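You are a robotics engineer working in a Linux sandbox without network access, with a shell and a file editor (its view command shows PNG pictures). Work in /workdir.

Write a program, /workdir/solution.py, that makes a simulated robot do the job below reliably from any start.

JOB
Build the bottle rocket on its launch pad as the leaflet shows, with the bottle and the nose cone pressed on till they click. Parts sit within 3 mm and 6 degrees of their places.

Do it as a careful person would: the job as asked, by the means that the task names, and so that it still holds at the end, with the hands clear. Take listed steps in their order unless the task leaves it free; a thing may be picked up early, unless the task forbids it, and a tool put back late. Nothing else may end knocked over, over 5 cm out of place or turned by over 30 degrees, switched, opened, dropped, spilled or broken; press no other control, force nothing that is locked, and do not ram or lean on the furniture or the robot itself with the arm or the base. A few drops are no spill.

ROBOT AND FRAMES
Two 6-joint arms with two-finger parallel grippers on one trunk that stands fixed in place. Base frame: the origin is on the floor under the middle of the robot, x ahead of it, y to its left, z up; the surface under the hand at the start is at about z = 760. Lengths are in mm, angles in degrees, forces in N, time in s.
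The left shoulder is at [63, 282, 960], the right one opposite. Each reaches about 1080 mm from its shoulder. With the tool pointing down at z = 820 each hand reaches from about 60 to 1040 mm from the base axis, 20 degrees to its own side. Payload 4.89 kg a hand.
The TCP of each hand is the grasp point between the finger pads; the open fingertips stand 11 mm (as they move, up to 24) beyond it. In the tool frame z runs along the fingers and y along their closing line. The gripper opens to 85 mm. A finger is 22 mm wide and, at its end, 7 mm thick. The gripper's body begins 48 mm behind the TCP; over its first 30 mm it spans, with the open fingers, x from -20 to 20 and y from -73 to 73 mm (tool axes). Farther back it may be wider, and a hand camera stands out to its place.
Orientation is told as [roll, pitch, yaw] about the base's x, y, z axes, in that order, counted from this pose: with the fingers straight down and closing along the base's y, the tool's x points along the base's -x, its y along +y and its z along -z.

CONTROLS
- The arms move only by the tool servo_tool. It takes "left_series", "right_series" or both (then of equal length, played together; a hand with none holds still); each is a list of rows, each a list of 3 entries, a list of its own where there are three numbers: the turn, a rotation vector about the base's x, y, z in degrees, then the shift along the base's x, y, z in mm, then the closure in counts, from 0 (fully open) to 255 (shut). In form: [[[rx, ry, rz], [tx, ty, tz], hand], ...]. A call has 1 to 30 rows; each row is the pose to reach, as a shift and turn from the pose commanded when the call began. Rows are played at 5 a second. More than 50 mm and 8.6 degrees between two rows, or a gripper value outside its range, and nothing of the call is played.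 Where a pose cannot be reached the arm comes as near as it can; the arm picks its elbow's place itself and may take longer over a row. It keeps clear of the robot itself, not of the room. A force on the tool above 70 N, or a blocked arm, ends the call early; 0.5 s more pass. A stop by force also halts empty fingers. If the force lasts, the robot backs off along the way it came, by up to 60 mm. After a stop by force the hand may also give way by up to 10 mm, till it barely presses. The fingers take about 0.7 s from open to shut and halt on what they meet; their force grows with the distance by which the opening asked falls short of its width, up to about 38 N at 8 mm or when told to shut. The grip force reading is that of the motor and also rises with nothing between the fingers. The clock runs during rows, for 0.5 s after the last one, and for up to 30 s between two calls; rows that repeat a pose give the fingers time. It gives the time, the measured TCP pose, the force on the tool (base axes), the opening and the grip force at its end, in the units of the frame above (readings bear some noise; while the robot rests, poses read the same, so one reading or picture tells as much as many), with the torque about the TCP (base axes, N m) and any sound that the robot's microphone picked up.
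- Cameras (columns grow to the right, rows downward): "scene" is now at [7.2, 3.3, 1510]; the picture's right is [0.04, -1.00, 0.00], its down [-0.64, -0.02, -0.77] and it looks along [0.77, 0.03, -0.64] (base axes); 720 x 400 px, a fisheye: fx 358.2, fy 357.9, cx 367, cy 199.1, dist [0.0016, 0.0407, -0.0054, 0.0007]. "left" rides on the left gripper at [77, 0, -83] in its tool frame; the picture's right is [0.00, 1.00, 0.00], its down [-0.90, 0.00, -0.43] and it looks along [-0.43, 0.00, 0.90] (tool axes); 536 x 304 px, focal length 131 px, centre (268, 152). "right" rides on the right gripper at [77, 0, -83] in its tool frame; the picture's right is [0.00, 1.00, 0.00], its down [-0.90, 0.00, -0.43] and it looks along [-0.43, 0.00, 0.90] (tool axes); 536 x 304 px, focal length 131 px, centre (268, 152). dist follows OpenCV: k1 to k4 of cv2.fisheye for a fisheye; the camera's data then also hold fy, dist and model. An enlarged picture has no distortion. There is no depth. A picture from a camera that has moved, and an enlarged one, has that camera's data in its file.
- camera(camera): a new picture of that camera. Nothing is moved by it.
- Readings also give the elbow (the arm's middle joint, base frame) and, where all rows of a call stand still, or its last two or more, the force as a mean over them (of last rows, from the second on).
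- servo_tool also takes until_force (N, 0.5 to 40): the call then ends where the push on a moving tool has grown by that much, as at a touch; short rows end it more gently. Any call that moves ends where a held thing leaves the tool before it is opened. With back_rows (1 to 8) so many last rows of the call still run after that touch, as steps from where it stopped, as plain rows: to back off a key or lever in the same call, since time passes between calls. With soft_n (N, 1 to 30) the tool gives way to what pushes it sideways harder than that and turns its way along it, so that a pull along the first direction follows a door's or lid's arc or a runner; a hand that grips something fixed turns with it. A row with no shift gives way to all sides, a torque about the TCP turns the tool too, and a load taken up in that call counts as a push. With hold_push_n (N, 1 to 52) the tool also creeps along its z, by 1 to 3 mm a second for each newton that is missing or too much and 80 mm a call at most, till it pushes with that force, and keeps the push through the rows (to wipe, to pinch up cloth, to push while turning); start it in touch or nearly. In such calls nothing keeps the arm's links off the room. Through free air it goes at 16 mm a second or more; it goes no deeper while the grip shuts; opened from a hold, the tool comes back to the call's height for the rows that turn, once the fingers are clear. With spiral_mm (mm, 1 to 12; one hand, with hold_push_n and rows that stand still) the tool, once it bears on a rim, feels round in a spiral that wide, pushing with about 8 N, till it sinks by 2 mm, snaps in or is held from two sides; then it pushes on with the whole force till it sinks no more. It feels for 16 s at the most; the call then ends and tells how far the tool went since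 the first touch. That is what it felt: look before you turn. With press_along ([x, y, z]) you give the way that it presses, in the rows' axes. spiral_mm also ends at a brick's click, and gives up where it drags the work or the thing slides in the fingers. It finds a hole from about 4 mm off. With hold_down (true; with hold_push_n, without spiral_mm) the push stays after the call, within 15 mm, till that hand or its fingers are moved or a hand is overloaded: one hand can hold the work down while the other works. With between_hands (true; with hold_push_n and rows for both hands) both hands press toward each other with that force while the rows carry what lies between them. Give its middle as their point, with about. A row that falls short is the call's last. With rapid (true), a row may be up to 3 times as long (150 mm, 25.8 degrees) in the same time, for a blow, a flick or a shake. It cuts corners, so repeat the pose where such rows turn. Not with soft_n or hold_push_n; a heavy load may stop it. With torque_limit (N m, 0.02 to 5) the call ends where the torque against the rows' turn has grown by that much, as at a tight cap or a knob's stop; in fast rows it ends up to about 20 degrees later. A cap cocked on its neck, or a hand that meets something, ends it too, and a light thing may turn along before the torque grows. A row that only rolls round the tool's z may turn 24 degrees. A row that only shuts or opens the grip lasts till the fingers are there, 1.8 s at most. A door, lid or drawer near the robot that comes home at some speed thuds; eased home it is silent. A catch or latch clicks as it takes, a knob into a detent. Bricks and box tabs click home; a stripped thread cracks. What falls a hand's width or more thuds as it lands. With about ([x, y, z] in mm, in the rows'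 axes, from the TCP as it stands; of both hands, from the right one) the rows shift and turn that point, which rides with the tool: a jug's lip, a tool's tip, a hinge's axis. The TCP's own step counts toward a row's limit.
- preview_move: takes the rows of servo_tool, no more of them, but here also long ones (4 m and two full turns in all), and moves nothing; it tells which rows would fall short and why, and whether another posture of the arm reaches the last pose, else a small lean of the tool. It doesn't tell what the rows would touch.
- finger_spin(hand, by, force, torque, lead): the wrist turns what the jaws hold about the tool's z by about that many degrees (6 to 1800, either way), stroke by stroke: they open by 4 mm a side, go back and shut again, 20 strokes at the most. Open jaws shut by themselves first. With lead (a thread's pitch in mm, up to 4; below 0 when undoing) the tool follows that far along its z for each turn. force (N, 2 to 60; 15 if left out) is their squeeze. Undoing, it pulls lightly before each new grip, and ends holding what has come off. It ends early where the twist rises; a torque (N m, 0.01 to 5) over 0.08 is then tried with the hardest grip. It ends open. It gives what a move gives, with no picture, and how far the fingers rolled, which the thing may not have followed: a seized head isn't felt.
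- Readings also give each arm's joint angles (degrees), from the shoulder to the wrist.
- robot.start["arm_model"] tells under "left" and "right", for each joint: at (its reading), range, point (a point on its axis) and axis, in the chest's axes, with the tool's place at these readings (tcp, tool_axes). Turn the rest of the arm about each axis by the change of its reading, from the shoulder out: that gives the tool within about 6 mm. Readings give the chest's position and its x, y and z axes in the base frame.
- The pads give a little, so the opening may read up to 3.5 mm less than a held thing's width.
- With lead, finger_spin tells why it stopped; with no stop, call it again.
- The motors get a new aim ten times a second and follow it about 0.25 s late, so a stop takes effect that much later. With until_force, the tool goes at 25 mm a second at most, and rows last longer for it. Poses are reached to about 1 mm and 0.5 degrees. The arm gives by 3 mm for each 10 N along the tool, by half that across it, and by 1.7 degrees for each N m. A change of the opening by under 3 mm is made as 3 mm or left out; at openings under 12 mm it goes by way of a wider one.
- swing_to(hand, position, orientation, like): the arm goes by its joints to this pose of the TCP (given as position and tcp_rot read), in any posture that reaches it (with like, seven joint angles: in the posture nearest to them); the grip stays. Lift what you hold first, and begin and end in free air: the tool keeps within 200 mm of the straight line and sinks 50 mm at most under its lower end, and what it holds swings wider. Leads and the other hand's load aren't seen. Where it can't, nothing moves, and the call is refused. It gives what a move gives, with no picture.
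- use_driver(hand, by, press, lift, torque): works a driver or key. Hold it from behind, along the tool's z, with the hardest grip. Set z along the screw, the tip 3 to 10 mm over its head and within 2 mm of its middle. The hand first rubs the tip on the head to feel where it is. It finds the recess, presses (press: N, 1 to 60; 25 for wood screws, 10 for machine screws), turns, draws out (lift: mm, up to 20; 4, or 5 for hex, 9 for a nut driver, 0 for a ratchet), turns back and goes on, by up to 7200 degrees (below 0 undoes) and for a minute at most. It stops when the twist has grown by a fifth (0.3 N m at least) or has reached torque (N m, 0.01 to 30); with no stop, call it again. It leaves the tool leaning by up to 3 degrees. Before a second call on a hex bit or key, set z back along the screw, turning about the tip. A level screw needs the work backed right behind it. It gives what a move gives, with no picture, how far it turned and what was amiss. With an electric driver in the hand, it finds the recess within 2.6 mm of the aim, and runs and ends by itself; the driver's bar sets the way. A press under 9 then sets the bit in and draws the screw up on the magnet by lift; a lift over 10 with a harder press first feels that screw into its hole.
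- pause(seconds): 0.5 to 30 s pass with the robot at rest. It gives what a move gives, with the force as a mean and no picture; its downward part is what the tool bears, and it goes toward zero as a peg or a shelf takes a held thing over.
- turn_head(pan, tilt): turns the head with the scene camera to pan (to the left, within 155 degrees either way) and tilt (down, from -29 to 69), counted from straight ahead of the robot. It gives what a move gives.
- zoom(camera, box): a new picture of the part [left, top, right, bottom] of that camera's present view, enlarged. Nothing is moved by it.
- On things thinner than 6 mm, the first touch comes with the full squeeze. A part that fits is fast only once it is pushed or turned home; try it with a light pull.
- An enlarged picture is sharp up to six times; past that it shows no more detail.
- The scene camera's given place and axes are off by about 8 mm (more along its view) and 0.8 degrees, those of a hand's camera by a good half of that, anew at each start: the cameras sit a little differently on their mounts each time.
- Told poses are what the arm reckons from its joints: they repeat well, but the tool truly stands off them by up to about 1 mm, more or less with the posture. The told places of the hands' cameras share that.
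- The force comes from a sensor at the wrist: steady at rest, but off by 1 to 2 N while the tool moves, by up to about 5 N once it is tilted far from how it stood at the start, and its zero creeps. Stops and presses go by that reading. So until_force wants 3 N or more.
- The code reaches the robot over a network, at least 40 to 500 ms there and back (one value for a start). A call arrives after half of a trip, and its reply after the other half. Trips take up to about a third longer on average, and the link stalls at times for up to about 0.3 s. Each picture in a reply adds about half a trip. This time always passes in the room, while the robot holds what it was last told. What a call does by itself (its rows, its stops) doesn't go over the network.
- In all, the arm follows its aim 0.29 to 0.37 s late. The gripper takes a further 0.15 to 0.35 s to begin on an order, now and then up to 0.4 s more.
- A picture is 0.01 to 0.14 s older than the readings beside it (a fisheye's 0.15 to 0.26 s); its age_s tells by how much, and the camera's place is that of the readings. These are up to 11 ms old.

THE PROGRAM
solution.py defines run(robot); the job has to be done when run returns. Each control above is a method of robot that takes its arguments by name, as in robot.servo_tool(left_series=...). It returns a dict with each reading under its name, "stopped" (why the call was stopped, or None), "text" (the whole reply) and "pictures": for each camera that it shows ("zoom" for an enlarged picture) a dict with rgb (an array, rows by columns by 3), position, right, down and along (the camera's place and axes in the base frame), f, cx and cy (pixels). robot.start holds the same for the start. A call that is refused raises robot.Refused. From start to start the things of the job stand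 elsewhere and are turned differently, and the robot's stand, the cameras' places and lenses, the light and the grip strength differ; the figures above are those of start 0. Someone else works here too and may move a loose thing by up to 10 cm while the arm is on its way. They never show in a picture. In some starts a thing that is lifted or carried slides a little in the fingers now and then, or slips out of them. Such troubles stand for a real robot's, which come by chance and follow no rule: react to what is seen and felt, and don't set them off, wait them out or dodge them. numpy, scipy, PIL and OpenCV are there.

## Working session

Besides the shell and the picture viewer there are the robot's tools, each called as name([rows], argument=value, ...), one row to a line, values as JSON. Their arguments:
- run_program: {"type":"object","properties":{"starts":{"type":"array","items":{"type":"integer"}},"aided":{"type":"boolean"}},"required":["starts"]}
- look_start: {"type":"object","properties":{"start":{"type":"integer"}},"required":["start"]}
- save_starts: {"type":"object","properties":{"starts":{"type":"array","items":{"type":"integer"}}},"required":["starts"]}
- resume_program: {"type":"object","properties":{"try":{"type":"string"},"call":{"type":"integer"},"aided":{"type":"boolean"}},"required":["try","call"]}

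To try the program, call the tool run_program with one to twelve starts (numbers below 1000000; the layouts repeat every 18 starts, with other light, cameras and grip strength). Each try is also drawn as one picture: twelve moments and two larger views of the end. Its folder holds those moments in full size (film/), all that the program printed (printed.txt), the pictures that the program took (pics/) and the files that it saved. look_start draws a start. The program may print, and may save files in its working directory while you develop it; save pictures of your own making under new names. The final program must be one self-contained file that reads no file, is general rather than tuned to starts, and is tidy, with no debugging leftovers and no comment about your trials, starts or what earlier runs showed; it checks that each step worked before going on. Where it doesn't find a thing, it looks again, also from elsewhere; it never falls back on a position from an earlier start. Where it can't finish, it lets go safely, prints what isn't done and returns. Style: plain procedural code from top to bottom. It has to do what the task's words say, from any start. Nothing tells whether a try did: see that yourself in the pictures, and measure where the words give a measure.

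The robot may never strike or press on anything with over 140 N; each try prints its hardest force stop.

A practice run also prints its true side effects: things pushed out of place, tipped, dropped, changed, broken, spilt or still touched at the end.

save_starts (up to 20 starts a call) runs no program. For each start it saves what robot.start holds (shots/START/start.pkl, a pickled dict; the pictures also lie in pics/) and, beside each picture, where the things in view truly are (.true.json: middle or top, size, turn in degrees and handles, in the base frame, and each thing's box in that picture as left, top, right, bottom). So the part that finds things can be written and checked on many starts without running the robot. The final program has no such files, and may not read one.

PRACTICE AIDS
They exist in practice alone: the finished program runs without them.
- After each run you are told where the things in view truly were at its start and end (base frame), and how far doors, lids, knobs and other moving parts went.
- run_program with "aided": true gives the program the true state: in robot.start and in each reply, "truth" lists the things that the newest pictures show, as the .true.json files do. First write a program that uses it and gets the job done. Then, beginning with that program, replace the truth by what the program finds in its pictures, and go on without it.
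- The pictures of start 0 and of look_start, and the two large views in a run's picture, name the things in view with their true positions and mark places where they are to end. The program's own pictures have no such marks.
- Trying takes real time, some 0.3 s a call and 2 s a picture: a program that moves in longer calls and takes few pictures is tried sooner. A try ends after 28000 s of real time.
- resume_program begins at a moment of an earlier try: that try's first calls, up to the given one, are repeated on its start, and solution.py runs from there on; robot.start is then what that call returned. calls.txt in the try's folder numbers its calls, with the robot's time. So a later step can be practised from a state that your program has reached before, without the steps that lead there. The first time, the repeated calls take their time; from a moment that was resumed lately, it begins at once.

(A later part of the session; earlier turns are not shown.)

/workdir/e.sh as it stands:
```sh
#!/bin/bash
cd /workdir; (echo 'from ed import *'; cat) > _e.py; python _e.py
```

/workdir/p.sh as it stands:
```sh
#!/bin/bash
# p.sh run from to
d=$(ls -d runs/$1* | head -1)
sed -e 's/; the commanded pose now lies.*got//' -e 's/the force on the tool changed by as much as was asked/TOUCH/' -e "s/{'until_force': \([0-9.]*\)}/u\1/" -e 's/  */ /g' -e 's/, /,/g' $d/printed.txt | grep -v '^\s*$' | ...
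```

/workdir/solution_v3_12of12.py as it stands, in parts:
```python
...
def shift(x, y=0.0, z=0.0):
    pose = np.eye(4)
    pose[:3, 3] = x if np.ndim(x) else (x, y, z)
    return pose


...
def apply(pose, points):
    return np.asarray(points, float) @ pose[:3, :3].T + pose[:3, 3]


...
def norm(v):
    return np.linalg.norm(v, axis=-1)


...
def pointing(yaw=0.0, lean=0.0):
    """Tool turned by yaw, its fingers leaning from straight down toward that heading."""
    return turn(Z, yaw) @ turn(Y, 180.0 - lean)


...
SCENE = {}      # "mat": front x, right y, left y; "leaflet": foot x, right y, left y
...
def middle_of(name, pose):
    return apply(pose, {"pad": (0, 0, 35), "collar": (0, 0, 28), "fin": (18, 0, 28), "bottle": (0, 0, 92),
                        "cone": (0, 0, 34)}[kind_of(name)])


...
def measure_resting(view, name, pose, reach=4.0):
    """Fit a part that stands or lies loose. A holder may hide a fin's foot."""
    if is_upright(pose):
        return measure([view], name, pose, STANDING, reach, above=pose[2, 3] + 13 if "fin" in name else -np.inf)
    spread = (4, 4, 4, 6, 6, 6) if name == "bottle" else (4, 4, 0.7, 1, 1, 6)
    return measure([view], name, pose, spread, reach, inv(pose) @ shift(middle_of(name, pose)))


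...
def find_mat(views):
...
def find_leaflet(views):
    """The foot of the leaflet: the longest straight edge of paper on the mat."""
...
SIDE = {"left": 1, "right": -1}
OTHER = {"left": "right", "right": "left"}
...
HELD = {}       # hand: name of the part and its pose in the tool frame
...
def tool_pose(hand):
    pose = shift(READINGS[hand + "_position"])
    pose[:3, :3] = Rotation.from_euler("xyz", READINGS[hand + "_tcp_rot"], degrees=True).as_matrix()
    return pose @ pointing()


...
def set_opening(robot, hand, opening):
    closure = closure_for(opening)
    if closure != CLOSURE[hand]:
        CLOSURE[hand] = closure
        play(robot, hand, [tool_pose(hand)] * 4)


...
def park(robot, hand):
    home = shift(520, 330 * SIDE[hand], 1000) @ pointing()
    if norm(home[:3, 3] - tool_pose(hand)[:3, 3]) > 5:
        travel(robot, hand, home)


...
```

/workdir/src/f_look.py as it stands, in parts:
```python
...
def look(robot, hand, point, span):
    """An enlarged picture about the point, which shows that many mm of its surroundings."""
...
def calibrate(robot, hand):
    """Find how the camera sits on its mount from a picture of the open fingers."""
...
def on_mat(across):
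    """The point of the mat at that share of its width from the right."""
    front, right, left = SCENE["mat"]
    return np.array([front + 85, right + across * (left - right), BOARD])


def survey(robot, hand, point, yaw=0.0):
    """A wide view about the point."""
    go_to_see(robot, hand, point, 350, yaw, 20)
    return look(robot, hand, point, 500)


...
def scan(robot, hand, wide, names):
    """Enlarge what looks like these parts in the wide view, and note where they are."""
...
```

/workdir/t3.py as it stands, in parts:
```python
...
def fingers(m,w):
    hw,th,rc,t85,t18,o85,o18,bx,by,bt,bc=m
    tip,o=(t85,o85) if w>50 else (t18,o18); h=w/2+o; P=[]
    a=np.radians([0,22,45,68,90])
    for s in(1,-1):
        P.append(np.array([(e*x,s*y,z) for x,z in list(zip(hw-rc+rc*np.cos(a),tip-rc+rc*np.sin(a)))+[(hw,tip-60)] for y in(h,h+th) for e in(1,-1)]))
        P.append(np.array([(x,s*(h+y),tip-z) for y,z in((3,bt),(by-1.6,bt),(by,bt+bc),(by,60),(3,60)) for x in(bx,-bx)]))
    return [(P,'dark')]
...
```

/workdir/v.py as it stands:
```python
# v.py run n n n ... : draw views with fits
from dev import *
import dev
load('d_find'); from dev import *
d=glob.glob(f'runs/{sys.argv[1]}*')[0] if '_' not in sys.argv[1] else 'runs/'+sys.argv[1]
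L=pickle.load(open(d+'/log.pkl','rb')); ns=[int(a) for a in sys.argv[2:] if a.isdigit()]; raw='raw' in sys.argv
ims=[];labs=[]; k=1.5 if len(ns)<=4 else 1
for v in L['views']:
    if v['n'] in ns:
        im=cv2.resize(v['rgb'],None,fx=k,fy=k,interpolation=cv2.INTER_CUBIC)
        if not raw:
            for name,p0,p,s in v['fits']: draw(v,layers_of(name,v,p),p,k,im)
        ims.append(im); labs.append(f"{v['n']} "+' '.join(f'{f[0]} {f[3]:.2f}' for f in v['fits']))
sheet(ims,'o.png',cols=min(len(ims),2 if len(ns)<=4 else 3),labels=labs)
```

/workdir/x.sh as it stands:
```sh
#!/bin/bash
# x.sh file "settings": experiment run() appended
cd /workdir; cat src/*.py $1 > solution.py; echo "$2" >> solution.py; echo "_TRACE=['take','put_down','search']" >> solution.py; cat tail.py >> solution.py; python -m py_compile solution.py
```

View /workdir/o.png

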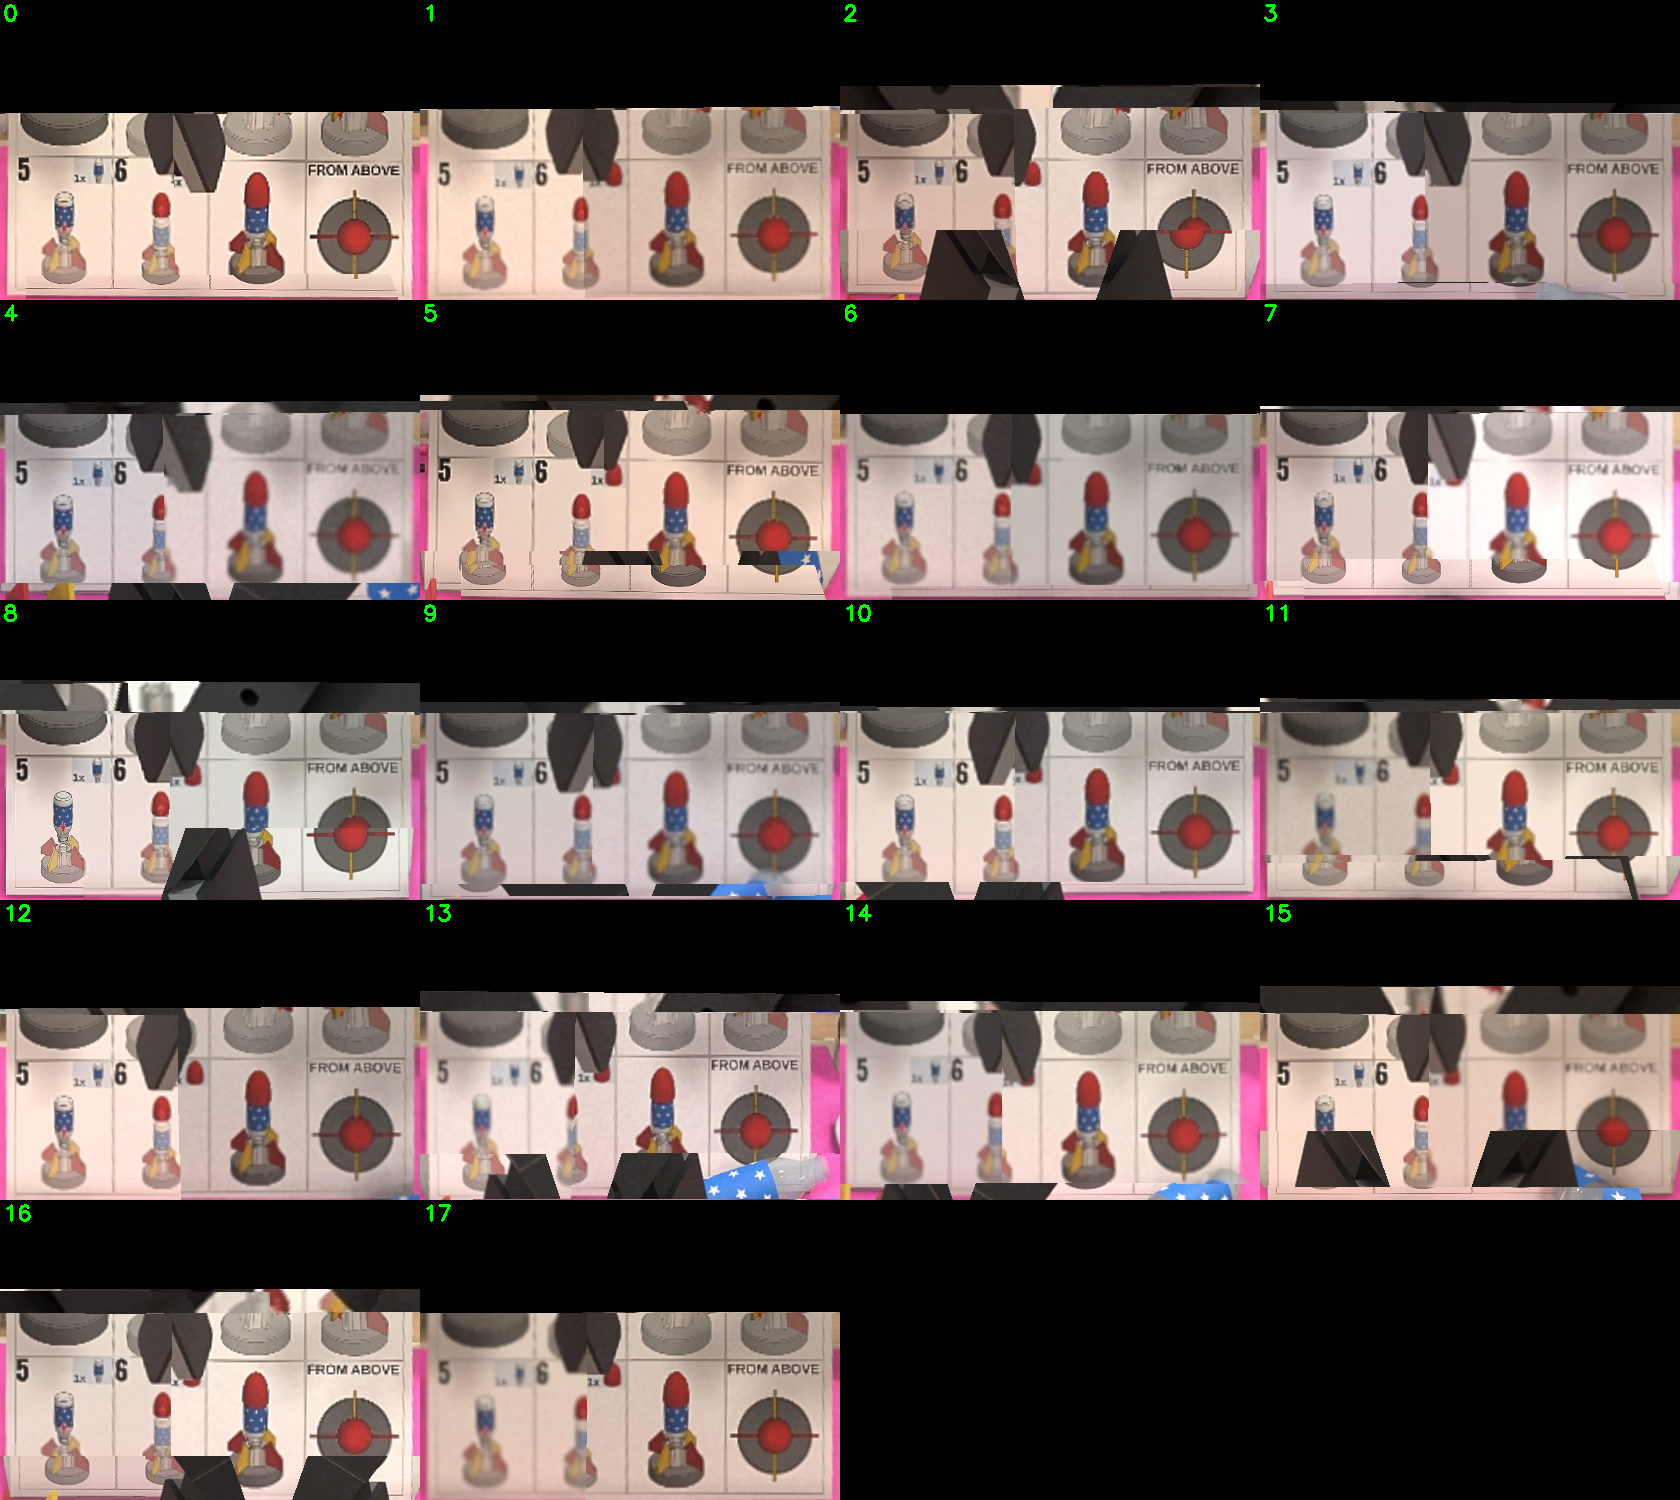

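```bash
cd /workdir && for s in 18 19 20 21 22 23 24 25 26 27 28 29; do echo $s $(grep pause runs/028_start$s/calls.txt | tr '\n' ';'); done; cat q.sh; ./q.sh 027_start7 24 125 | cut -c1-190
```

```text
18 160 311.7 s pause;
19
20
21
22
23
24
25
26
27 90 147.0 s pause;
28
29 117 216.0 s pause;
#!/bin/bash
./p.sh $@ | grep -v -e '^SEARCH' -e '^ END' | sed -e 's/stopped in row \([0-9]*\) ([a-z]* hand): /@\1 /' -e 's/; the commanded.*one//' -e 's/ t[0-9]*\.[0-9] / /' -e 's/PLAN_PUTTING_RIGHT/PPR/' -e 's/array//g' | cut -c1-170
 #24 l n2 u5 p[769.8,368.3,805.2] r[-0.1,-0.1,6.0] F[0.0,0.2,-0.2] w77.1/0 
 #25 l n5 p[769.8,368.3,805.2] r[-0.1,-0.1,6.0] F[0.0,0.5,-0.2] w58.9/30 
 #26 l n6 p[769.9,368.3,829.9] r[-0.1,-0.1,6.0] F[-0.1,0.4,-0.5] w58.9/31 
 #27 l n4 p[770.1,368.1,865.3] r[-0.1,-0.1,6.0] F[-0.5,0.6,-1.1] w58.9/30 
TAKE left collar 58.7 -> True
 #28 l n13 p[842.9,86.7,920.9] r[0.3,0.2,0.0] F[0.2,0.6,-1.1] w49.3/0 @13 the held thing left the tool 
 #29 l n0 {'seconds': 1.5} p[842.8,87.0,921.2] r[0.2,0.1,0.0] F[0.1,1.0,-0.8] w49.3/0 
TRAVEL @13 the held thing left the tool
 #30 l n5 p[842.8,87.0,921.2] r[0.2,0.1,0.0] F[0.1,0.6,-0.6] w85.1/0 
 #31 l n5 p[819.0,86.8,1037.2] r[0.1,-14.9,0.0] F[0.1,-0.1,0.1] w85.1/0 
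 #33 l n8 p[836.2,109.4,917.8] r[0.0,-17.0,-45.1] F[-0.4,-0.1,1.2] w85.1/0 
 #35 l n14 p[835.8,137.5,917.7] r[-0.4,-17.1,45.0] F[-0.7,-0.1,-0.8] w85.1/0 
 fallen: none
 #37 l n14 p[730.5,23.0,918.3] r[0.3,-16.8,-45.0] F[-0.4,0.4,0.3] w85.1/0 
 #39 l n14 p[730.5,49.8,917.8] r[0.0,-17.1,45.3] F[-1.2,-0.9,-0.8] w85.1/0 
 fallen: none
 #41 l n14 p[771.1,-206.4,917.6] r[0.1,-17.0,-45.1] F[-0.3,0.1,0.4] w85.1/0 
 #43 l n7 p[776.6,-194.6,918.0] r[-0.1,-17.0,-5.0] F[-1.1,-0.4,-0.2] w85.1/0 
 fallen: none
 #45 l n8 p[903.9,-176.3,921.7] r[0.2,-41.0,-45.1] F[-0.8,-0.4,0.7] w85.1/0 
 #47 l n7 p[865.9,-199.5,911.1] r[0.0,-52.9,-5.3] F[-1.6,-1.2,0.8] w85.1/0 
 fallen: none
 #49 l n16 p[794.8,221.0,1037.4] r[0.1,-15.4,30.1] F[-0.3,-0.5,0.0] w85.1/0 
 #51 l n10 p[845.5,96.6,917.3] r[0.2,-16.7,-30.1] F[-0.6,0.3,0.5] w85.1/0 
 #53 l n14 p[837.8,123.2,918.2] r[-0.3,-17.1,60.2] F[-0.5,0.2,-0.6] w85.1/0 
 rest [0.91,1.0]
 fallen#52 collar [ 804.9 138.3 816.3 -156.9 90.6] ny-0.71 share 0.70 err[ 0.9 -1.3 -0.9 -0.9] tilt90
PLAN_STEP left collar -> None
PPR left collar -> (([ -0. ,-45.5,24. ]),([ 0. ,0.9,-0.4]),15.8)
 #55 l n5 p[837.9,123.3,918.1] r[-0.2,-17.1,60.1] F[-0.6,0.1,-0.3] w33.9/0 
 #56 l n12 p[755.4,56.7,893.9] r[-48.0,-17.7,131.9] F[-1.2,-0.8,-1.1] w33.9/0 
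 #57 l n5 u6 p[770.6,79.4,871.1] r[-48.2,-18.2,132.0] F[-1.8,-1.4,-0.5] w33.9/0 
 see#58 collar [ 804.6 139.3 816.9 -157. 90.3] moved[-0.3 1. 0.6] share 0.53 err[ 0.5 -0.4 -0.2 -1. ] tilt90
 #59 l n8 p[746.0,40.6,908.8] r[-48.2,-18.2,132.0] F[-1.3,-0.9,-1.4] w33.9/0 
TAKE left collar 15.8 -> False
 #60 l n5 p[745.9,40.5,908.7] r[-48.2,-18.2,132.0] F[-1.3,-0.8,-1.6] w85.1/0 
 #61 l n19 p[791.6,112.3,1037.2] r[0.3,-15.1,0.0] F[-0.7,-0.5,-0.6] w85.1/0 
 #63 l n8 p[840.4,103.5,918.1] r[0.0,-16.9,-45.1] F[0.1,-0.2,0.8] w85.1/0 
 #65 l n14 p[839.2,130.3,918.2] r[-0.4,-16.9,45.3] F[-1.3,-0.3,-0.8] w85.1/0 
 rest [0.92,1.02]
 fallen#64 collar [804.8 138.3 816.2 23.1 90.5] ny0.71 share 0.73 err[ 0.8 -1.3 -1. -0.9] tilt90
PLAN_STEP left collar -> None
PPR left collar -> (([ 6.4,6.4,24. ]),([-0.7,-0.7,0. ]),52.6)
 #67 l n5 p[839.2,130.3,918.2] r[-0.4,-16.9,45.2] F[-1.1,-0.2,-0.7] w71.0/0 
 #68 l n12 p[815.1,115.6,895.9] r[0.2,-0.5,113.6] F[-0.8,0.9,-0.6] w71.0/0 
 #69 l n5 u6 p[814.1,115.5,860.9] r[-0.3,-0.4,113.5] F[-0.4,0.8,-0.1] w71.0/0 
 see#70 collar [804.2 138.8 816.7 23.3 90.3] moved[-0.7 0.5 0.5] share 0.49 err[ 0.2 -0.8 -0.4 -0.7] tilt90
 #71 l n8 p[814.0,115.9,920.6] r[-0.3,-0.4,113.5] F[-0.4,0.2,-1.1] w71.0/0 
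TAKE left collar 52.6 -> False
 #72 l n5 p[814.0,115.9,920.5] r[-0.3,-0.4,113.5] F[-0.5,0.4,-0.8] w85.1/0 
 #73 l n18 p[792.0,112.4,1038.0] r[0.3,-15.1,0.2] F[-0.7,-0.2,-0.5] w85.1/0 
 #75 l n8 p[838.7,102.4,917.5] r[-0.1,-16.9,-45.2] F[-0.3,-0.2,0.4] w85.1/0 
 #77 l n14 p[838.1,130.8,917.9] r[-0.3,-17.2,45.4] F[-0.5,0.0,-0.5] w85.1/0 
 rest [0.93,1.03]
 fallen#76 collar [804.7 138.4 816.2 23.2 90.5] ny0.71 share 0.74 err[ 0.7 -1.2 -1. -0.8] tilt90
PLAN_STEP left collar -> None
PPR left collar -> (([ 5.5,5.5,19.5]),([-0.6,-0.6,0.5]),52.6)
 #79 l n5 p[838.1,130.7,917.8] r[-0.3,-17.2,45.3] F[-0.4,-0.2,-0.6] w71.0/0 
 #80 l n13 p[798.5,152.4,886.1] r[0.1,29.7,113.5] F[-0.9,0.2,0.5] w71.0/0 
 #81 l n5 u6 p[805.3,136.3,855.2] r[0.0,29.7,113.4] F[-0.3,0.3,1.1] w71.0/0 
 see#82 collar [804.2 139. 816.7 23.1 90.5] moved[-0.5 0.6 0.4] share 0.91 err[ 0.2 -0.6 -0.5 -0.9] tilt90
 #83 l n2 p[805.6,136.5,854.0] r[-0.2,29.3,113.9] F[-0.5,0.1,0.9] w71.0/0 
 #84 l n8 u5 p[811.9,121.4,823.7] r[-0.2,29.3,113.3] F[-0.3,0.2,1.2] w71.0/0 
 see#85 collar [804.1 138.9 816.7 22.9 90.7] moved[-0.1 -0.1 0. ] share 0.92 err[ 0.1 -0.7 -0.6 -1.1] tilt90
 #86 l n2 u5 p[812.0,120.5,824.0] r[-0.2,29.3,113.3] F[0.0,0.1,0.9] w71.0/0 
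 #87 l n5 p[812.0,120.6,824.9] r[-0.2,29.2,113.3] F[-0.2,0.0,2.3] w52.5/28 
 #88 l n6 p[811.8,120.7,849.5] r[-0.2,29.3,113.3] F[-0.6,0.4,0.2] w52.5/28 
 #89 l n4 p[811.9,120.4,884.3] r[-0.2,29.3,113.3] F[-0.4,0.6,0.3] w52.5/28 
TAKE left collar 52.6 -> True
 #90 l n18 p[658.7,110.3,844.7] r[-0.4,29.4,-0.1] F[0.3,0.7,-1.1] w52.5/29 
 held#91 collar [679.1 110.2 836.7 -91.7 91.6] moved[ 0.8 -0.1 -0.4] share 0.77 err[ 0.6 0.3 0.1 -1.7] tilt90
 #92 l n10 u4 p[658.0,110.0,802.9] r[0.0,30.4,0.1] F[-0.2,0.7,-0.9] w52.5/29 
 #93 l n19 u3 p[657.3,110.1,795.2] r[0.0,30.4,0.1] F[0.3,0.7,0.4] w52.5/28 @14 TOUCH 
 #94 l n5 p[657.2,110.1,795.2] r[0.0,30.4,0.1] F[0.2,0.8,-0.5] w70.7/0 
 #95 l n8 p[693.1,110.4,855.7] r[0.0,30.4,0.1] F[-0.2,1.2,-0.4] w70.7/0 
PUT_DOWN left -> None
 #96 l n5 p[693.1,110.4,855.7] r[0.0,30.4,0.1] F[-0.4,1.3,-0.1] w84.8/0 
 #97 l n8 p[632.6,109.6,1037.8] r[-0.3,-15.1,0.1] F[-0.1,0.1,0.1] w84.8/0 
 #99 l n8 p[672.7,96.6,917.8] r[0.1,-17.2,-45.1] F[-1.1,0.6,0.5] w84.8/0 
 #101 l n14 p[672.2,123.9,917.3] r[-0.2,-16.7,45.3] F[-0.7,0.0,-0.9] w84.8/0 
 rest [0.98,1.05,0.61]
 fallen#100 collar [677.7 110.7 786.6 -89.3 89.8] ny0.71 share 0.69 err[ 1.2 0.5 -0.3 0.7] tilt90
PLAN_STEP left collar -> None
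PPR left collar -> (([ 4.9,4.9,29.8]),([-0.5,-0.5,-0.6]),52.6)
 #103 l n5 p[672.2,123.8,917.1] r[-0.2,-16.7,45.2] F[-0.7,0.1,-0.9] w70.7/0 
 #104 l n9 p[601.8,109.8,849.2] r[0.2,-40.0,0.3] F[-1.7,-0.9,-0.2] w70.7/0 
 #105 l n5 u6 p[625.7,110.2,820.3] r[0.2,-40.0,0.3] F[-1.5,-1.2,0.7] w70.7/0 
 see#106 collar [677.3 109.9 787.1 -89.8 90.1] moved[-0.4 -0.8 0.5] share 0.38 err[ 0.8 -0.2 0. 0.2] tilt90
 #107 l n8 p[587.1,110.0,866.1] r[0.2,-40.0,0.3] F[-1.0,-0.5,-0.4] w70.7/0 
TAKE left collar 52.6 -> False
 #108 l n5 p[587.2,110.0,866.1] r[0.2,-40.0,0.3] F[-1.0,-0.3,-0.2] w84.8/0 
 #109 l n7 p[625.4,110.0,1037.8] r[-0.1,-14.9,0.5] F[-0.9,0.2,-0.4] w84.8/0 
 #111 l n8 p[672.7,96.0,918.3] r[0.1,-17.0,-45.4] F[-0.2,-0.1,0.5] w84.8/0 
 #113 l n15 p[672.4,123.2,917.6] r[-0.1,-16.8,45.1] F[-0.9,0.1,-1.1] w84.8/0 
 rest [0.97,1.07,0.61]
 fallen#112 collar [677.6 110. 786.4 -89.8 89.9] ny0.71 share 0.96 err[ 1.1 -0.1 -0.6 0.2] tilt90
PLAN_STEP left collar -> None
PPR left collar -> (([ 3.7,3.7,31.4]),([-0.4,-0.4,-0.8]),52.6)
 #115 l n5 p[672.4,123.2,917.5] r[-0.1,-16.8,45.0] F[-0.9,-0.1,-1.1] w70.7/0 
 #116 l n24 p[609.1,113.3,854.4] r[37.9,25.5,-114.4] F[-1.3,-1.4,0.2] w70.7/0 
 #117 l n9 p[587.6,109.4,831.4] r[0.3,54.7,-179.8] F[-1.8,-1.5,0.4] w70.7/0 
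 #118 l n5 u6 p[616.9,109.5,812.4] r[-0.6,55.1,179.5] F[-1.8,-1.3,0.4] w70.7/0 
 see#119 collar [677. 109.9 786.7 -89.7 90. ] moved[-0.6 -0.1 0.3] share 0.89 err[ 0.5 -0.3 -0.3 0.3] tilt90
 #120 l n2 p[618.1,109.5,811.4] r[0.3,55.1,-179.3] F[-2.0,-1.4,0.8] w70.7/0 
 #121 l n8 u5 p[645.1,110.3,791.7] r[0.3,55.1,-179.3] F[-1.8,-1.7,0.7] w70.7/0 
 see#122 collar [676.9 109.9 786.8 -89.4 89.8] moved[-0.1 0.1 0.1] share 0.87 err[ 0.4 -0.3 -0.1 0.6] tilt90
 #123 l n2 u5 p[646.3,109.2,792.8] r[0.3,54.6,-179.3] F[-2.4,-1.3,0.6] w70.7/0 
 #124 l n5 p[646.2,109.2,793.0] r[0.3,54.7,-179.3] F[-2.3,-1.4,1.3] w52.5/26 
 #125 l n6 p[646.4,109.4,817.5] r[0.3,54.6,-179.3] F[-1.6,-1.3,0.1] w52.5/27 
. END ['cone'] 281 DROP#28 take!#59 take!#71 take!#107 snap#201 thud#217 <con z1042#218> thud#237 <con z982#238> snap#276
```

```bash
cd /workdir && python v.py 027_start7 34 36 58 70 106 100
```

```text
(no output)
```

View /workdir/o.png

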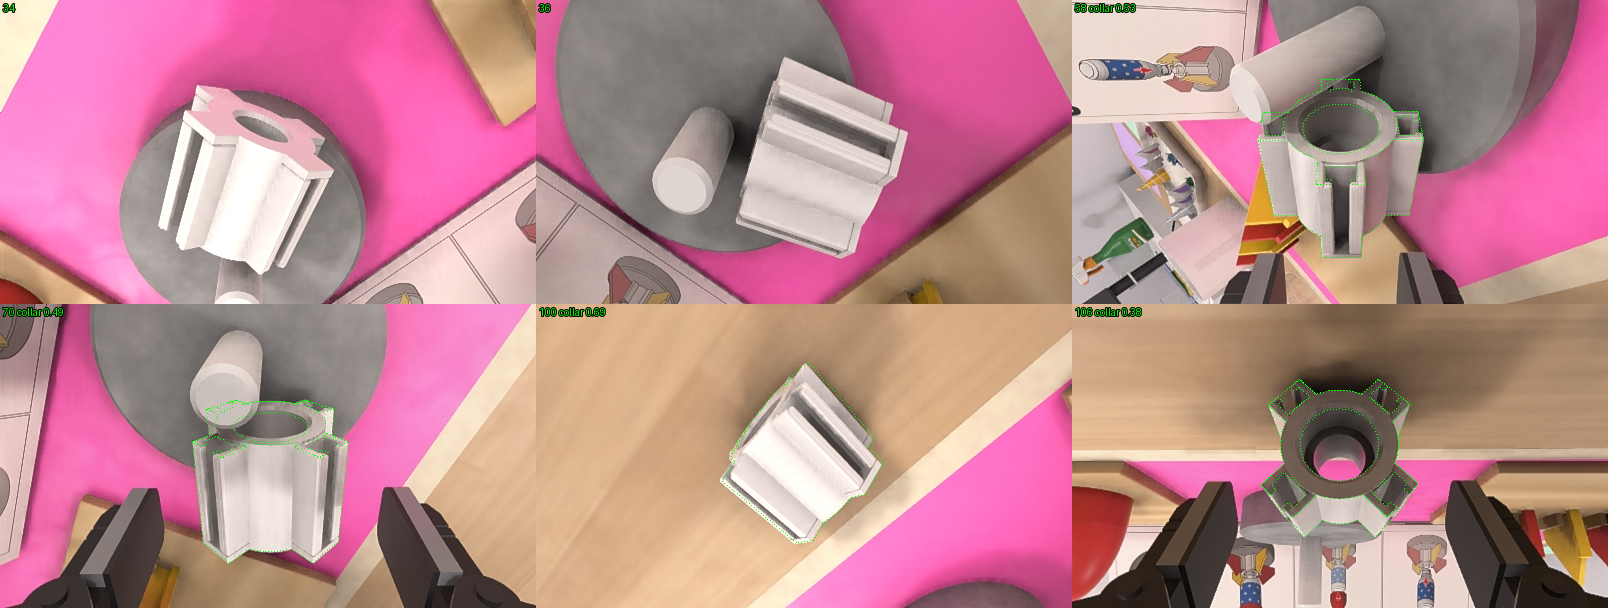

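```bash
cd /workdir && cp -r src src_v3 && ./e.sh <<'EOF'
rep('h', '''    pose, share = measure_resting(look(robot, hand, middle_of(name, pose), 120), name, pose)
    return pose if share > 0.55 else None''', '''    seen, share = measure_resting(look(robot, hand, middle_of(name, pose), 120), name, pose)
    unmoved = norm(middle_of(name, seen) - middle_of(name, pose)) < 1.5
    return seen if share > (0.35 if unmoved else 0.55) else None''',
'''            del HELD[hand]
''', '''            print(f"The {HELD.pop(hand)[0]} has slipped out of the fingers.")
''')
rep('d', '''    return (x > front - 300) & (x < front + 330) & (y > right - 60) & (y < left + 20) & ~drawn''',
'''    bare = 350 * (x < front - 15)
    return (x > front - 350) & (x < front + 330) & (y > right - 60 - bare) & (y < left + 20 + bare) & ~drawn''')
rep('f', '''    for seeker, middle, yaw in ((hand, lost_at, 0), (hand, own, 30), (hand, on_mat(0.5) - 220 * X, 0),
                                (OTHER[hand], far, 0), (hand, on_mat(0.5), -30), (OTHER[hand], lost_at, 30)):
''', '''    for seeker, middle, yaw in ((hand, lost_at, 0), (hand, own, 30), (hand, on_mat(0.5) - 220 * X, 0),
                                (OTHER[hand], far, 0), ("left", on_mat(1.1) - 220 * X, 0),
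                                ("right", on_mat(-0.1) - 220 * X, 0), (hand, on_mat(0.5), -30),
                                (OTHER[hand], lost_at, 30)):
''')
cut('f', 'def get_bearings', '    scan(robot, "left"', '''def overview(robot, hand, lean):
    """All that the hand's camera sees from over the table's front."""
    park(robot, hand, lean)
    return look(robot, hand, apply(tool_pose(hand), (0, 0, 100)), 1000)


def get_bearings(robot):
    """Calibrate the hand cameras, then find the mat, the leaflet and the parts."""
    for hand in SIDE:
        park(robot, hand)
        set_opening(robot, hand, 85)
        if not (calibrate(robot, hand) or calibrate(robot, hand)):
            print(f"The {hand} camera could not be calibrated.")
    for lean in (0, 25):
        SCENE["mat"] = SCENE.get("mat") or find_mat([overview(robot, hand, lean) for hand in SIDE])
    for across, yaw in ((0.24, 0), (0.3, -20)):
        if SCENE["mat"] and not SCENE.get("leaflet"):
            views = {hand: survey(robot, hand, on_mat(0.5 + across * SIDE[hand]), yaw * SIDE[hand])
                     for hand in ("right", "left")}
            SCENE["leaflet"] = find_leaflet(views.values())
    if not SCENE.get("leaflet"):
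        return False
''')
rep('e', '''def park(robot, hand):
    home = shift(520, 330 * SIDE[hand], 1000) @ pointing()
''', '''def park(robot, hand, lean=0.0):
    home = shift(520, 330 * SIDE[hand], 1000 + 2 * lean) @ pointing(0, lean)
''')
EOF
sed -n '/^def overview/,$p' src/f_look.py; ./x.sh x2.py "DROPS={'red':1,'yellow':1}; SKIP=['bottle','cone']; UPTO=1.0; SEED=1"
```

```text
def overview(robot, hand, lean):
    """All that the hand's camera sees from over the table's front."""
    park(robot, hand, lean)
    return look(robot, hand, apply(tool_pose(hand), (0, 0, 100)), 1000)


def get_bearings(robot):
    """Calibrate the hand cameras, then find the mat, the leaflet and the parts."""
    for hand in SIDE:
        park(robot, hand)
        set_opening(robot, hand, 85)
        if not (calibrate(robot, hand) or calibrate(robot, hand)):
            print(f"The {hand} camera could not be calibrated.")
    for lean in (0, 25):
        SCENE["mat"] = SCENE.get("mat") or find_mat([overview(robot, hand, lean) for hand in SIDE])
    for across, yaw in ((0.24, 0), (0.3, -20)):
        if SCENE["mat"] and not SCENE.get("leaflet"):
            views = {hand: survey(robot, hand, on_mat(0.5 + across * SIDE[hand]), yaw * SIDE[hand])
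                     for hand in ("right", "left")}
            SCENE["leaflet"] = find_leaflet(views.values())
    if not SCENE.get("leaflet"):
        return False
    scan(robot, "left", views["left"], ["pad", "collar", "red fin", "yellow fin"])
    scan(robot, "right", views["right"], ["bottle", "cone"])
    for k, pose in enumerate(LOOSE.get("red fin", []) + LOOSE.get("yellow fin", [])):
        FIXTURES[f"holder {k}"] = balls_at(pose, BALLS["holder"])
    park(robot, "right")
    if "pad" in LOOSE:
        BUILT["pad"] = LOOSE.pop("pad")[0]
    return "pad" in BUILT or find_pad(robot, "left")
```

run_program(starts=[1,2,3,5,9,10], aided=true)

```text
start 1: the program ran to its end; ended at 648 s after 320 calls; force stops 0; side effects: none; picture: runs/029_start1/film.png
truly, at the start (base frame, mm): launch pad middle [853.0, 47.0, 802.0], turned -85.0 degrees; fin collar middle [818.0, 245.0, 791.0], turned -88.0 degrees; rocket fin middle [901.0, 308.0, 800.0], turned 2.0 degrees; rocket fin middle [902.0, 268.0, 800.0], turned 2.0 degrees; rocket fin middle [904.0, 228.0, 800.0], turned 2.0 degrees; rocket fin middle [905.0, 189.0, 800.0], turned 2.0 degrees; rocket bottle middle [859.0, -209.0, 794.0], turned 50.0 degrees; nose cone middle [828.0, -117.0, 805.0], turned -90.0 degrees; glue gun switch middle [865.0, -366.0, 846.0], turned to -12.0 degrees (shut -12.0, open 12.0); rocket second parts board middle [860.0, -155.0, 772.0], turned -90.0 degrees; short bottle sleeve middle [825.0, 455.0, 804.0], turned -90.0 degrees; hot glue stick middle [865.0, -436.0, 865.0], turned 0.0 degrees; hot glue gun middle [865.0, -396.0, 815.0], turned 90.0 degrees; glue gun trigger middle [865.0, -405.0, 804.0], slid to -0.0 (shut 0.0, open 10.0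); rocket first parts board middle [861.0, 247.0, 770.0], turned -88.0 degrees; tall bottle sleeve middle [825.0, 585.0, 817.0], turned -90.0 degrees
truly, at the end (base frame, mm): launch pad middle [853.0, 47.0, 802.0], turned -85.0 degrees; fin collar middle [854.0, 47.0, 812.0], turned -90.0 degrees; rocket fin middle [854.0, 95.0, 824.0], turned 90.0 degrees; rocket fin middle [901.0, 47.0, 824.0], turned 0.0 degrees; rocket fin middle [854.0, -1.0, 824.0], turned -90.0 degrees; rocket fin middle [806.0, 48.0, 824.0], turned 180.0 degrees; rocket bottle middle [859.0, -209.0, 794.0], turned 50.0 degrees; nose cone middle [828.0, -117.0, 805.0], turned -90.0 degrees; glue gun switch middle [865.0, -366.0, 846.0], turned to -12.0 degrees (shut -12.0, open 12.0); short bottle sleeve middle [825.0, 455.0, 804.0], turned -90.0 degrees; hot glue stick middle [865.0, -436.0, 865.0], turned 0.0 degrees; hot glue gun middle [865.0, -396.0, 815.0], turned 90.0 degrees; glue gun trigger middle [865.0, -405.0, 804.0], slid to -0.0 (shut 0.0, open 10.0); rocket first parts board middle [869.0, 247.0, 770.0], turned -89.0 degrees; tall bottle sleeve middle [825.0, 585.0, 817.0], turned -90.0 degrees; rocket second parts board middle [860.0, -155.0, 772.0], turned -90.0 degrees
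truly, parts that move: glue gun switch turns from -12 (shut) to 12 (open) degrees: -12 at the start, -12 to -12 on the way, -12 at the end; glue gun trigger slides from 0 (shut) to 10 (open) mm: -0 at the start, -0 to -0 on the way, -0 at the end
                                                                                                                                                                                                                                                                                                                                                                                                                                                                                                                                                                                                                                                                                                                                                                                                                                                                                                                                                                                                                                                                                                                                                                                                                                                                                                                                                                                                                                                                                                                                                                                                                                                                                                                                                                                                                                                                                                                                                                                                                                                                                                                                                                                                                                        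                                                                                                                                                                                                                         END ['yellow fin at the back'] 320 <red z933#59> thud#132 <red z950#133> <yel z920#185> DROP#231 thud#231 yel11#257 <yel z951#282>

start 2: the program ran to its end; ended at 207 s after 115 calls; force stops 0; side effects: none; picture: runs/029_start2/film.png
truly, at the start (base frame, mm): launch pad middle [674.0, 75.0, 802.0], turned -98.0 degrees; fin collar middle [662.0, 257.0, 791.0], turned -87.0 degrees; rocket fin middle [744.0, 320.0, 800.0], turned 3.0 degrees; rocket fin middle [746.0, 280.0, 800.0], turned 3.0 degrees; rocket fin middle [748.0, 241.0, 800.0], turned 3.0 degrees; rocket fin middle [749.0, 201.0, 800.0], turned 3.0 degrees; rocket bottle middle [746.0, -86.0, 795.0], turned 152.0 degrees; nose cone middle [680.0, -148.0, 805.0], turned -85.0 degrees; short bottle sleeve middle [675.0, 455.0, 804.0], turned -90.0 degrees; rocket first parts board middle [705.0, 259.0, 770.0], turned -87.0 degrees; tall bottle sleeve middle [675.0, 585.0, 817.0], turned -90.0 degrees; rocket second parts board middle [715.0, -183.0, 772.0], turned -85.0 degrees; plain bank tube middle [805.0, 460.0, 810.0], turned -90.0 degrees; glue gun switch middle [715.0, -366.0, 846.0], turned to -12.0 degrees (shut -12.0, open 12.0)
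truly, at the end (base frame, mm): launch pad middle [674.0, 75.0, 802.0], turned -98.0 degrees; fin collar middle [674.0, 75.0, 812.0], turned -90.0 degrees; rocket fin middle [808.0, 176.0, 767.0], turned 37.0 degrees; rocket fin middle [746.0, 280.0, 800.0], turned 3.0 degrees; rocket fin middle [674.0, 123.0, 824.0], turned 90.0 degrees; rocket fin middle [749.0, 201.0, 800.0], turned 3.0 degrees; rocket bottle middle [746.0, -86.0, 795.0], turned 152.0 degrees; nose cone middle [680.0, -148.0, 805.0], turned -85.0 degrees; glue gun switch middle [715.0, -366.0, 846.0], turned to -12.0 degrees (shut -12.0, open 12.0); hot glue stick middle [715.0, -436.0, 865.0], turned 0.0 degrees; short bottle sleeve middle [675.0, 455.0, 804.0], turned -90.0 degrees; hot glue gun middle [715.0, -396.0, 815.0], turned 90.0 degrees; glue gun trigger middle [715.0, -405.0, 804.0], slid to -0.0 (shut 0.0, open 10.0); rocket first parts board middle [705.0, 259.0, 770.0], turned -87.0 degrees; rocket second parts board middle [715.0, -183.0, 772.0], turned -85.0 degrees; tall bottle sleeve middle [675.0, 585.0, 817.0], turned -90.0 degrees
truly, parts that move: glue gun switch turns from -12 (shut) to 12 (open) degrees: -12 at the start, -12 to -12 on the way, -12 at the end; glue gun trigger slides from 0 (shut) to 10 (open) mm: -0 at the start, -0 to -0 on the way, -0 at the end
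                                                                                                                                                                                                                                                                                                                                                                                                                                                                                                                                                                                                                                                                                                                                                                                                                                                                                                                                                                                                                                                                                                                                                                                                                                                                                                                                                                                                                                                                                                                                                                                                                                                                                                                                                                                                                                                                                                                                                                                                                                                                                                                                                                                                                                                                                                                                                                                                                                                                                                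                      END ['red fin on the left'] 115 thud#57 <red z922#58> thud#106 <red z966#107>

start 3: the program ran to its end; ended at 756 s after 402 calls; force stops 0; side effects: none; picture: runs/029_start3/film.png
truly, at the start (base frame, mm): launch pad middle [819.0, -22.0, 802.0], turned -83.0 degrees; fin collar middle [772.0, 214.0, 791.0], turned -106.0 degrees; rocket fin middle [852.0, 215.0, 800.0], turned 0.0 degrees; rocket fin middle [852.0, 175.0, 800.0], turned 0.0 degrees; rocket fin middle [852.0, 135.0, 800.0], turned 0.0 degrees; rocket fin middle [852.0, 95.0, 800.0], turned 0.0 degrees; rocket bottle middle [866.0, -199.0, 794.0], turned 144.0 degrees; nose cone middle [776.0, -223.0, 805.0], turned -91.0 degrees; short bottle sleeve middle [775.0, 355.0, 804.0], turned -90.0 degrees; rocket first parts board middle [810.0, 155.0, 770.0], turned -90.0 degrees; tall bottle sleeve middle [775.0, 485.0, 817.0], turned -90.0 degrees; rocket second parts board middle [807.0, -261.0, 772.0], turned -91.0 degrees
truly, at the end (base frame, mm): launch pad middle [819.0, -22.0, 802.0], turned -83.0 degrees; fin collar middle [819.0, -21.0, 812.0], turned -89.0 degrees; rocket fin middle [818.0, 26.0, 824.0], turned 91.0 degrees; rocket fin middle [771.0, -22.0, 824.0], turned -179.0 degrees; rocket fin middle [819.0, -69.0, 824.0], turned -89.0 degrees; rocket fin middle [866.0, -21.0, 824.0], turned 1.0 degrees; rocket bottle middle [866.0, -199.0, 794.0], turned 144.0 degrees; nose cone middle [776.0, -223.0, 805.0], turned -91.0 degrees; short bottle sleeve middle [775.0, 355.0, 804.0], turned -90.0 degrees; tall bottle sleeve middle [775.0, 485.0, 817.0], turned -90.0 degrees; glue gun switch middle [815.0, -466.0, 846.0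], turned to -12.0 degrees (shut -12.0, open 12.0); rocket second parts board middle [807.0, -261.0, 772.0], turned -91.0 degrees; hot glue stick middle [815.0, -536.0, 865.0], turned 0.0 degrees; hot glue gun middle [815.0, -496.0, 815.0], turned 90.0 degrees; glue gun trigger middle [815.0, -505.0, 804.0], slid to -0.0 (shut 0.0, open 10.0); rocket first parts board middle [810.0, 154.0, 770.0], turned -90.0 degrees
truly, parts that move: glue gun switch turns from -12 (shut) to 12 (open) degrees: -12 at the start, -12 to -12 on the way, -12 at the end; glue gun trigger slides from 0 (shut) to 10 (open) mm: -0 at the start, -0 to -0 on the way, -0 at the end
                                                                                                                                                                                                                                                                                                                                                                                                                                                                                                                                                                                                                                                                                                                                                                                                                                                                                                                                                                                                                                                                                                                                                                                                                                                                                                                                                                                                                                                                                                                                                                                                                                                                                                                                                                                                  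                                                                                                                                                                                                                                                                                                                                                                                                                                                                                                                                                          END ['yellow fin at the back'] 402 take!#21 DROP#39 take!#40 thud#88 <red z925#89> thud#139 <red z919#140> DROP#158 take!#159 red4#183 thud#207 <yel z920#208> yel4#232 <yel z920#258> take!#273 take!#291 take!#309 yel15#334 yel4#388

start 5: the program ran to its end; ended at 688 s after 397 calls; force stops 0; side effects: none; picture: runs/029_start5/film.png
truly, at the start (base frame, mm): launch pad middle [779.0, 99.0, 802.0], turned -94.0 degrees; fin collar middle [717.0, 305.0, 791.0], turned -90.0 degrees; rocket fin middle [802.0, 365.0, 800.0], turned 0.0 degrees; rocket fin middle [802.0, 325.0, 800.0], turned 0.0 degrees; rocket fin middle [802.0, 285.0, 800.0], turned 0.0 degrees; rocket fin middle [802.0, 245.0, 800.0], turned 0.0 degrees; rocket bottle middle [795.0, -147.0, 842.0], turned -90.0 degrees; nose cone middle [728.0, -67.0, 805.0], turned -90.0 degrees; short bottle sleeve middle [725.0, 505.0, 804.0], turned -90.0 degrees; rocket first parts board middle [760.0, 305.0, 770.0], turned -90.0 degrees; tall bottle sleeve middle [725.0, 635.0, 817.0], turned -90.0 degrees; glue gun switch middle [765.0, -316.0, 846.0], turned to -12.0 degrees (shut -12.0, open 12.0); plain bank tube middle [855.0, 510.0, 810.0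], turned -90.0 degrees; rocket second parts board middle [760.0, -105.0, 772.0], turned -90.0 degrees; hot glue stick middle [765.0, -386.0, 865.0], turned 0.0 degrees; hot glue gun middle [765.0, -346.0, 815.0], turned 90.0 degrees
truly, at the end (base frame, mm): launch pad middle [779.0, 99.0, 802.0], turned -94.0 degrees; fin collar middle [779.0, 100.0, 812.0], turned -89.0 degrees; rocket fin middle [778.0, 147.0, 824.0], turned 91.0 degrees; rocket fin middle [802.0, 325.0, 800.0], turned 0.0 degrees; rocket fin middle [600.0, 110.0, 774.0], turned 0.0 degrees; rocket fin middle [802.0, 245.0, 800.0], turned 0.0 degrees; rocket bottle middle [795.0, -147.0, 842.0], turned -90.0 degrees; nose cone middle [728.0, -67.0, 805.0], turned -90.0 degrees; hot glue stick middle [765.0, -386.0, 865.0], turned 0.0 degrees; glue gun switch middle [765.0, -316.0, 846.0], turned to -12.0 degrees (shut -12.0, open 12.0); hot glue gun middle [765.0, -346.0, 815.0], turned 90.0 degrees; glue gun trigger middle [765.0, -355.0, 804.0], slid to -0.0 (shut 0.0, open 10.0); short bottle sleeve middle [725.0, 505.0, 804.0], turned -90.0 degrees; rocket first parts board middle [760.0, 305.0, 770.0], turned -90.0 degrees; hot glue stick middle [877.0, -345.0, 813.0], turned 61.0 degrees; rocket second parts board middle [760.0, -105.0, 772.0], turned -90.0 degrees
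truly, parts that move: glue gun switch turns from -12 (shut) to 12 (open) degrees: -12 at the start, -12 to -12 on the way, -12 at the end; glue gun trigger slides from 0 (shut) to 10 (open) mm: -0 at the start, -0 to -0 on the way, -0 at the end
                                                                                                                                                                                                                                                                                                                                                                                                                                                                                                                                                                                                                                                                                                                                                                                                                                                                                                                                                                                                                                                                                                                                                                                                                                                                                                                                                                                                                                                                                                                                                                                                                                                                                                                                                                                                                                                                                                                                                                                                                                                                                                                                                                                                                                        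                                                                                                                                                                                                                                                                              END ['red fin on the left'] 397 <red z922#59> red3#79 red7#103 <red z922#156>

start 9: the program ran to its end; ended at 574 s after 308 calls; force stops 0; side effects: none; picture: runs/029_start9/film.png
truly, at the start (base frame, mm): launch pad middle [810.0, 50.0, 802.0], turned -90.0 degrees; fin collar middle [765.0, 187.0, 791.0], turned -59.0 degrees; rocket fin middle [850.0, 329.0, 800.0], turned -1.0 degrees; rocket fin middle [849.0, 289.0, 800.0], turned -1.0 degrees; rocket fin middle [848.0, 249.0, 800.0], turned -1.0 degrees; rocket fin middle [847.0, 209.0, 800.0], turned -1.0 degrees; rocket bottle middle [857.0, -105.0, 794.0], turned -119.0 degrees; nose cone middle [778.0, -117.0, 805.0], turned -90.0 degrees; short bottle sleeve middle [775.0, 455.0, 804.0], turned -90.0 degrees; rocket second parts board middle [810.0, -155.0, 772.0], turned -90.0 degrees; glue gun switch middle [815.0, -366.0, 846.0], turned to -12.0 degrees (shut -12.0, open 12.0); rocket first parts board middle [807.0, 270.0, 770.0], turned -91.0 degrees; hot glue stick middle [815.0, -436.0, 865.0], turned 0.0 degrees; tall bottle sleeve middle [775.0, 585.0, 817.0], turned -90.0 degrees; hot glue gun middle [815.0, -396.0, 815.0], turned 90.0 degrees; plain bank tube middle [905.0, 460.0, 810.0], turned -90.0 degrees
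truly, at the end (base frame, mm): launch pad middle [810.0, 50.0, 802.0], turned -90.0 degrees; fin collar middle [810.0, 50.0, 812.0], turned -91.0 degrees; rocket fin middle [811.0, 98.0, 824.0], turned 89.0 degrees; rocket fin middle [762.0, 51.0, 824.0], turned 179.0 degrees; rocket fin middle [809.0, 2.0, 824.0], turned -91.0 degrees; rocket fin middle [857.0, 49.0, 824.0], turned -1.0 degrees; rocket bottle middle [857.0, -105.0, 794.0], turned -119.0 degrees; nose cone middle [778.0, -117.0, 805.0], turned -90.0 degrees; glue gun switch middle [815.0, -366.0, 846.0], turned to -12.0 degrees (shut -12.0, open 12.0); hot glue stick middle [815.0, -436.0, 865.0], turned 0.0 degrees; short bottle sleeve middle [775.0, 455.0, 804.0], turned -90.0 degrees; hot glue gun middle [815.0, -396.0, 815.0], turned 90.0 degrees; glue gun trigger middle [815.0, -405.0, 804.0], slid to -0.0 (shut 0.0, open 10.0); rocket first parts board middle [807.0, 271.0, 770.0], turned -91.0 degrees; tall bottle sleeve middle [775.0, 585.0, 817.0], turned -90.0 degrees; rocket second parts board middle [810.0, -155.0, 772.0], turned -90.0 degrees
truly, parts that move: glue gun switch turns from -12 (shut) to 12 (open) degrees: -12 at the start, -12 to -12 on the way, -12 at the end; glue gun trigger slides from 0 (shut) to 10 (open) mm: -0 at the start, -0 to -0 on the way, -0 at the end
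                                                                                                                                                                                                                                                                                                                                                                                                                                                                                                                                                                                                                                                                                                                                                                                                                                                                                                                                                                                                                                                                                                                                                                                                                                                                                                                                                                                                                                                                                                                                                                                                                                                                                                                                                                                                                                                                                                                                                                                                                                                                                                                                                                                                                                                                                                                                                                                                                        END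 ['yellow fin at the back'] 308 col5#33 <red z921#58> DROP#77 DROP#97 red9#146 DROP#170 thud#170 <red z920#171> red4#195 thud#219 <yel z920#220> thud#269 <yel z951#270>

start 10: the program ran to its end; ended at 281 s after 132 calls; force stops 0; side effects: none; picture: runs/029_start10/film.png
truly, at the start (base frame, mm): launch pad middle [771.0, -43.0, 802.0], turned -97.0 degrees; fin collar middle [767.0, 155.0, 791.0], turned -90.0 degrees; rocket fin middle [852.0, 215.0, 800.0], turned 0.0 degrees; rocket fin middle [852.0, 175.0, 800.0], turned 0.0 degrees; rocket fin middle [852.0, 135.0, 800.0], turned 0.0 degrees; rocket fin middle [852.0, 95.0, 800.0], turned 0.0 degrees; rocket bottle middle [771.0, -316.0, 795.0], turned 132.0 degrees; nose cone middle [778.0, -217.0, 805.0], turned -90.0 degrees; glue gun switch middle [815.0, -466.0, 846.0], turned to -12.0 degrees (shut -12.0, open 12.0); hot glue stick middle [815.0, -536.0, 865.0], turned 0.0 degrees; hot glue gun middle [815.0, -496.0, 815.0], turned 90.0 degrees; glue gun trigger middle [815.0, -505.0, 804.0], slid to -0.0 (shut 0.0, open 10.0); rocket second parts board middle [810.0, -255.0, 772.0], turned -90.0 degrees; hot glue stick middle [927.0, -495.0, 813.0], turned 61.0 degrees; hot glue stick middle [963.0, -495.0, 813.0], turned -60.0 degrees; coin middle [958.0, -395.0, 765.0], turned 110.0 degrees
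truly, at the end (base frame, mm): launch pad middle [771.0, -43.0, 802.0], turned -97.0 degrees; fin collar middle [768.0, -38.0, 859.0], turned -87.0 degrees; rocket fin middle [852.0, 215.0, 800.0], turned 0.0 degrees; rocket fin middle [852.0, 175.0, 800.0], turned 0.0 degrees; rocket fin middle [852.0, 135.0, 800.0], turned 0.0 degrees; rocket fin middle [852.0, 95.0, 800.0], turned 0.0 degrees; rocket bottle middle [771.0, -316.0, 795.0], turned 132.0 degrees; nose cone middle [778.0, -217.0, 805.0], turned -90.0 degrees; short bottle sleeve middle [775.0, 355.0, 804.0], turned -90.0 degrees; tall bottle sleeve middle [775.0, 485.0, 817.0], turned -90.0 degrees; glue gun switch middle [815.0, -466.0, 846.0], turned to -12.0 degrees (shut -12.0, open 12.0); rocket second parts board middle [810.0, -255.0, 772.0], turned -90.0 degrees; hot glue stick middle [815.0, -536.0, 865.0], turned 0.0 degrees; hot glue gun middle [815.0, -496.0, 815.0], turned 90.0 degrees; rocket first parts board middle [810.0, 155.0, 770.0], turned -90.0 degrees; plain bank tube middle [905.0, 360.0, 810.0], turned -90.0 degrees
truly, parts that move: glue gun switch turns from -12 (shut) to 12 (open) degrees: -12 at the start, -12 to -12 on the way, -12 at the end; glue gun trigger slides from 0 (shut) to 10 (open) mm: -0 at the start, -0 to -0 on the way, -0 at the end
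                                                                                                                                                                                                                                                                                                                                                                                                                                                                                                                                                                                                                                                                                                                                                                                                                                                                                                                                                                                                                                                                                                                                                                                                                                                                                                                                                                                                                                                                                                                                                                                                                                                                                                                                                                                                                                                                                                                                                                                                                                                                                                                                                                                                                                                                                                                                                                                                                                                                                                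                                                                            END ['pad'] 132 DROP#28
```

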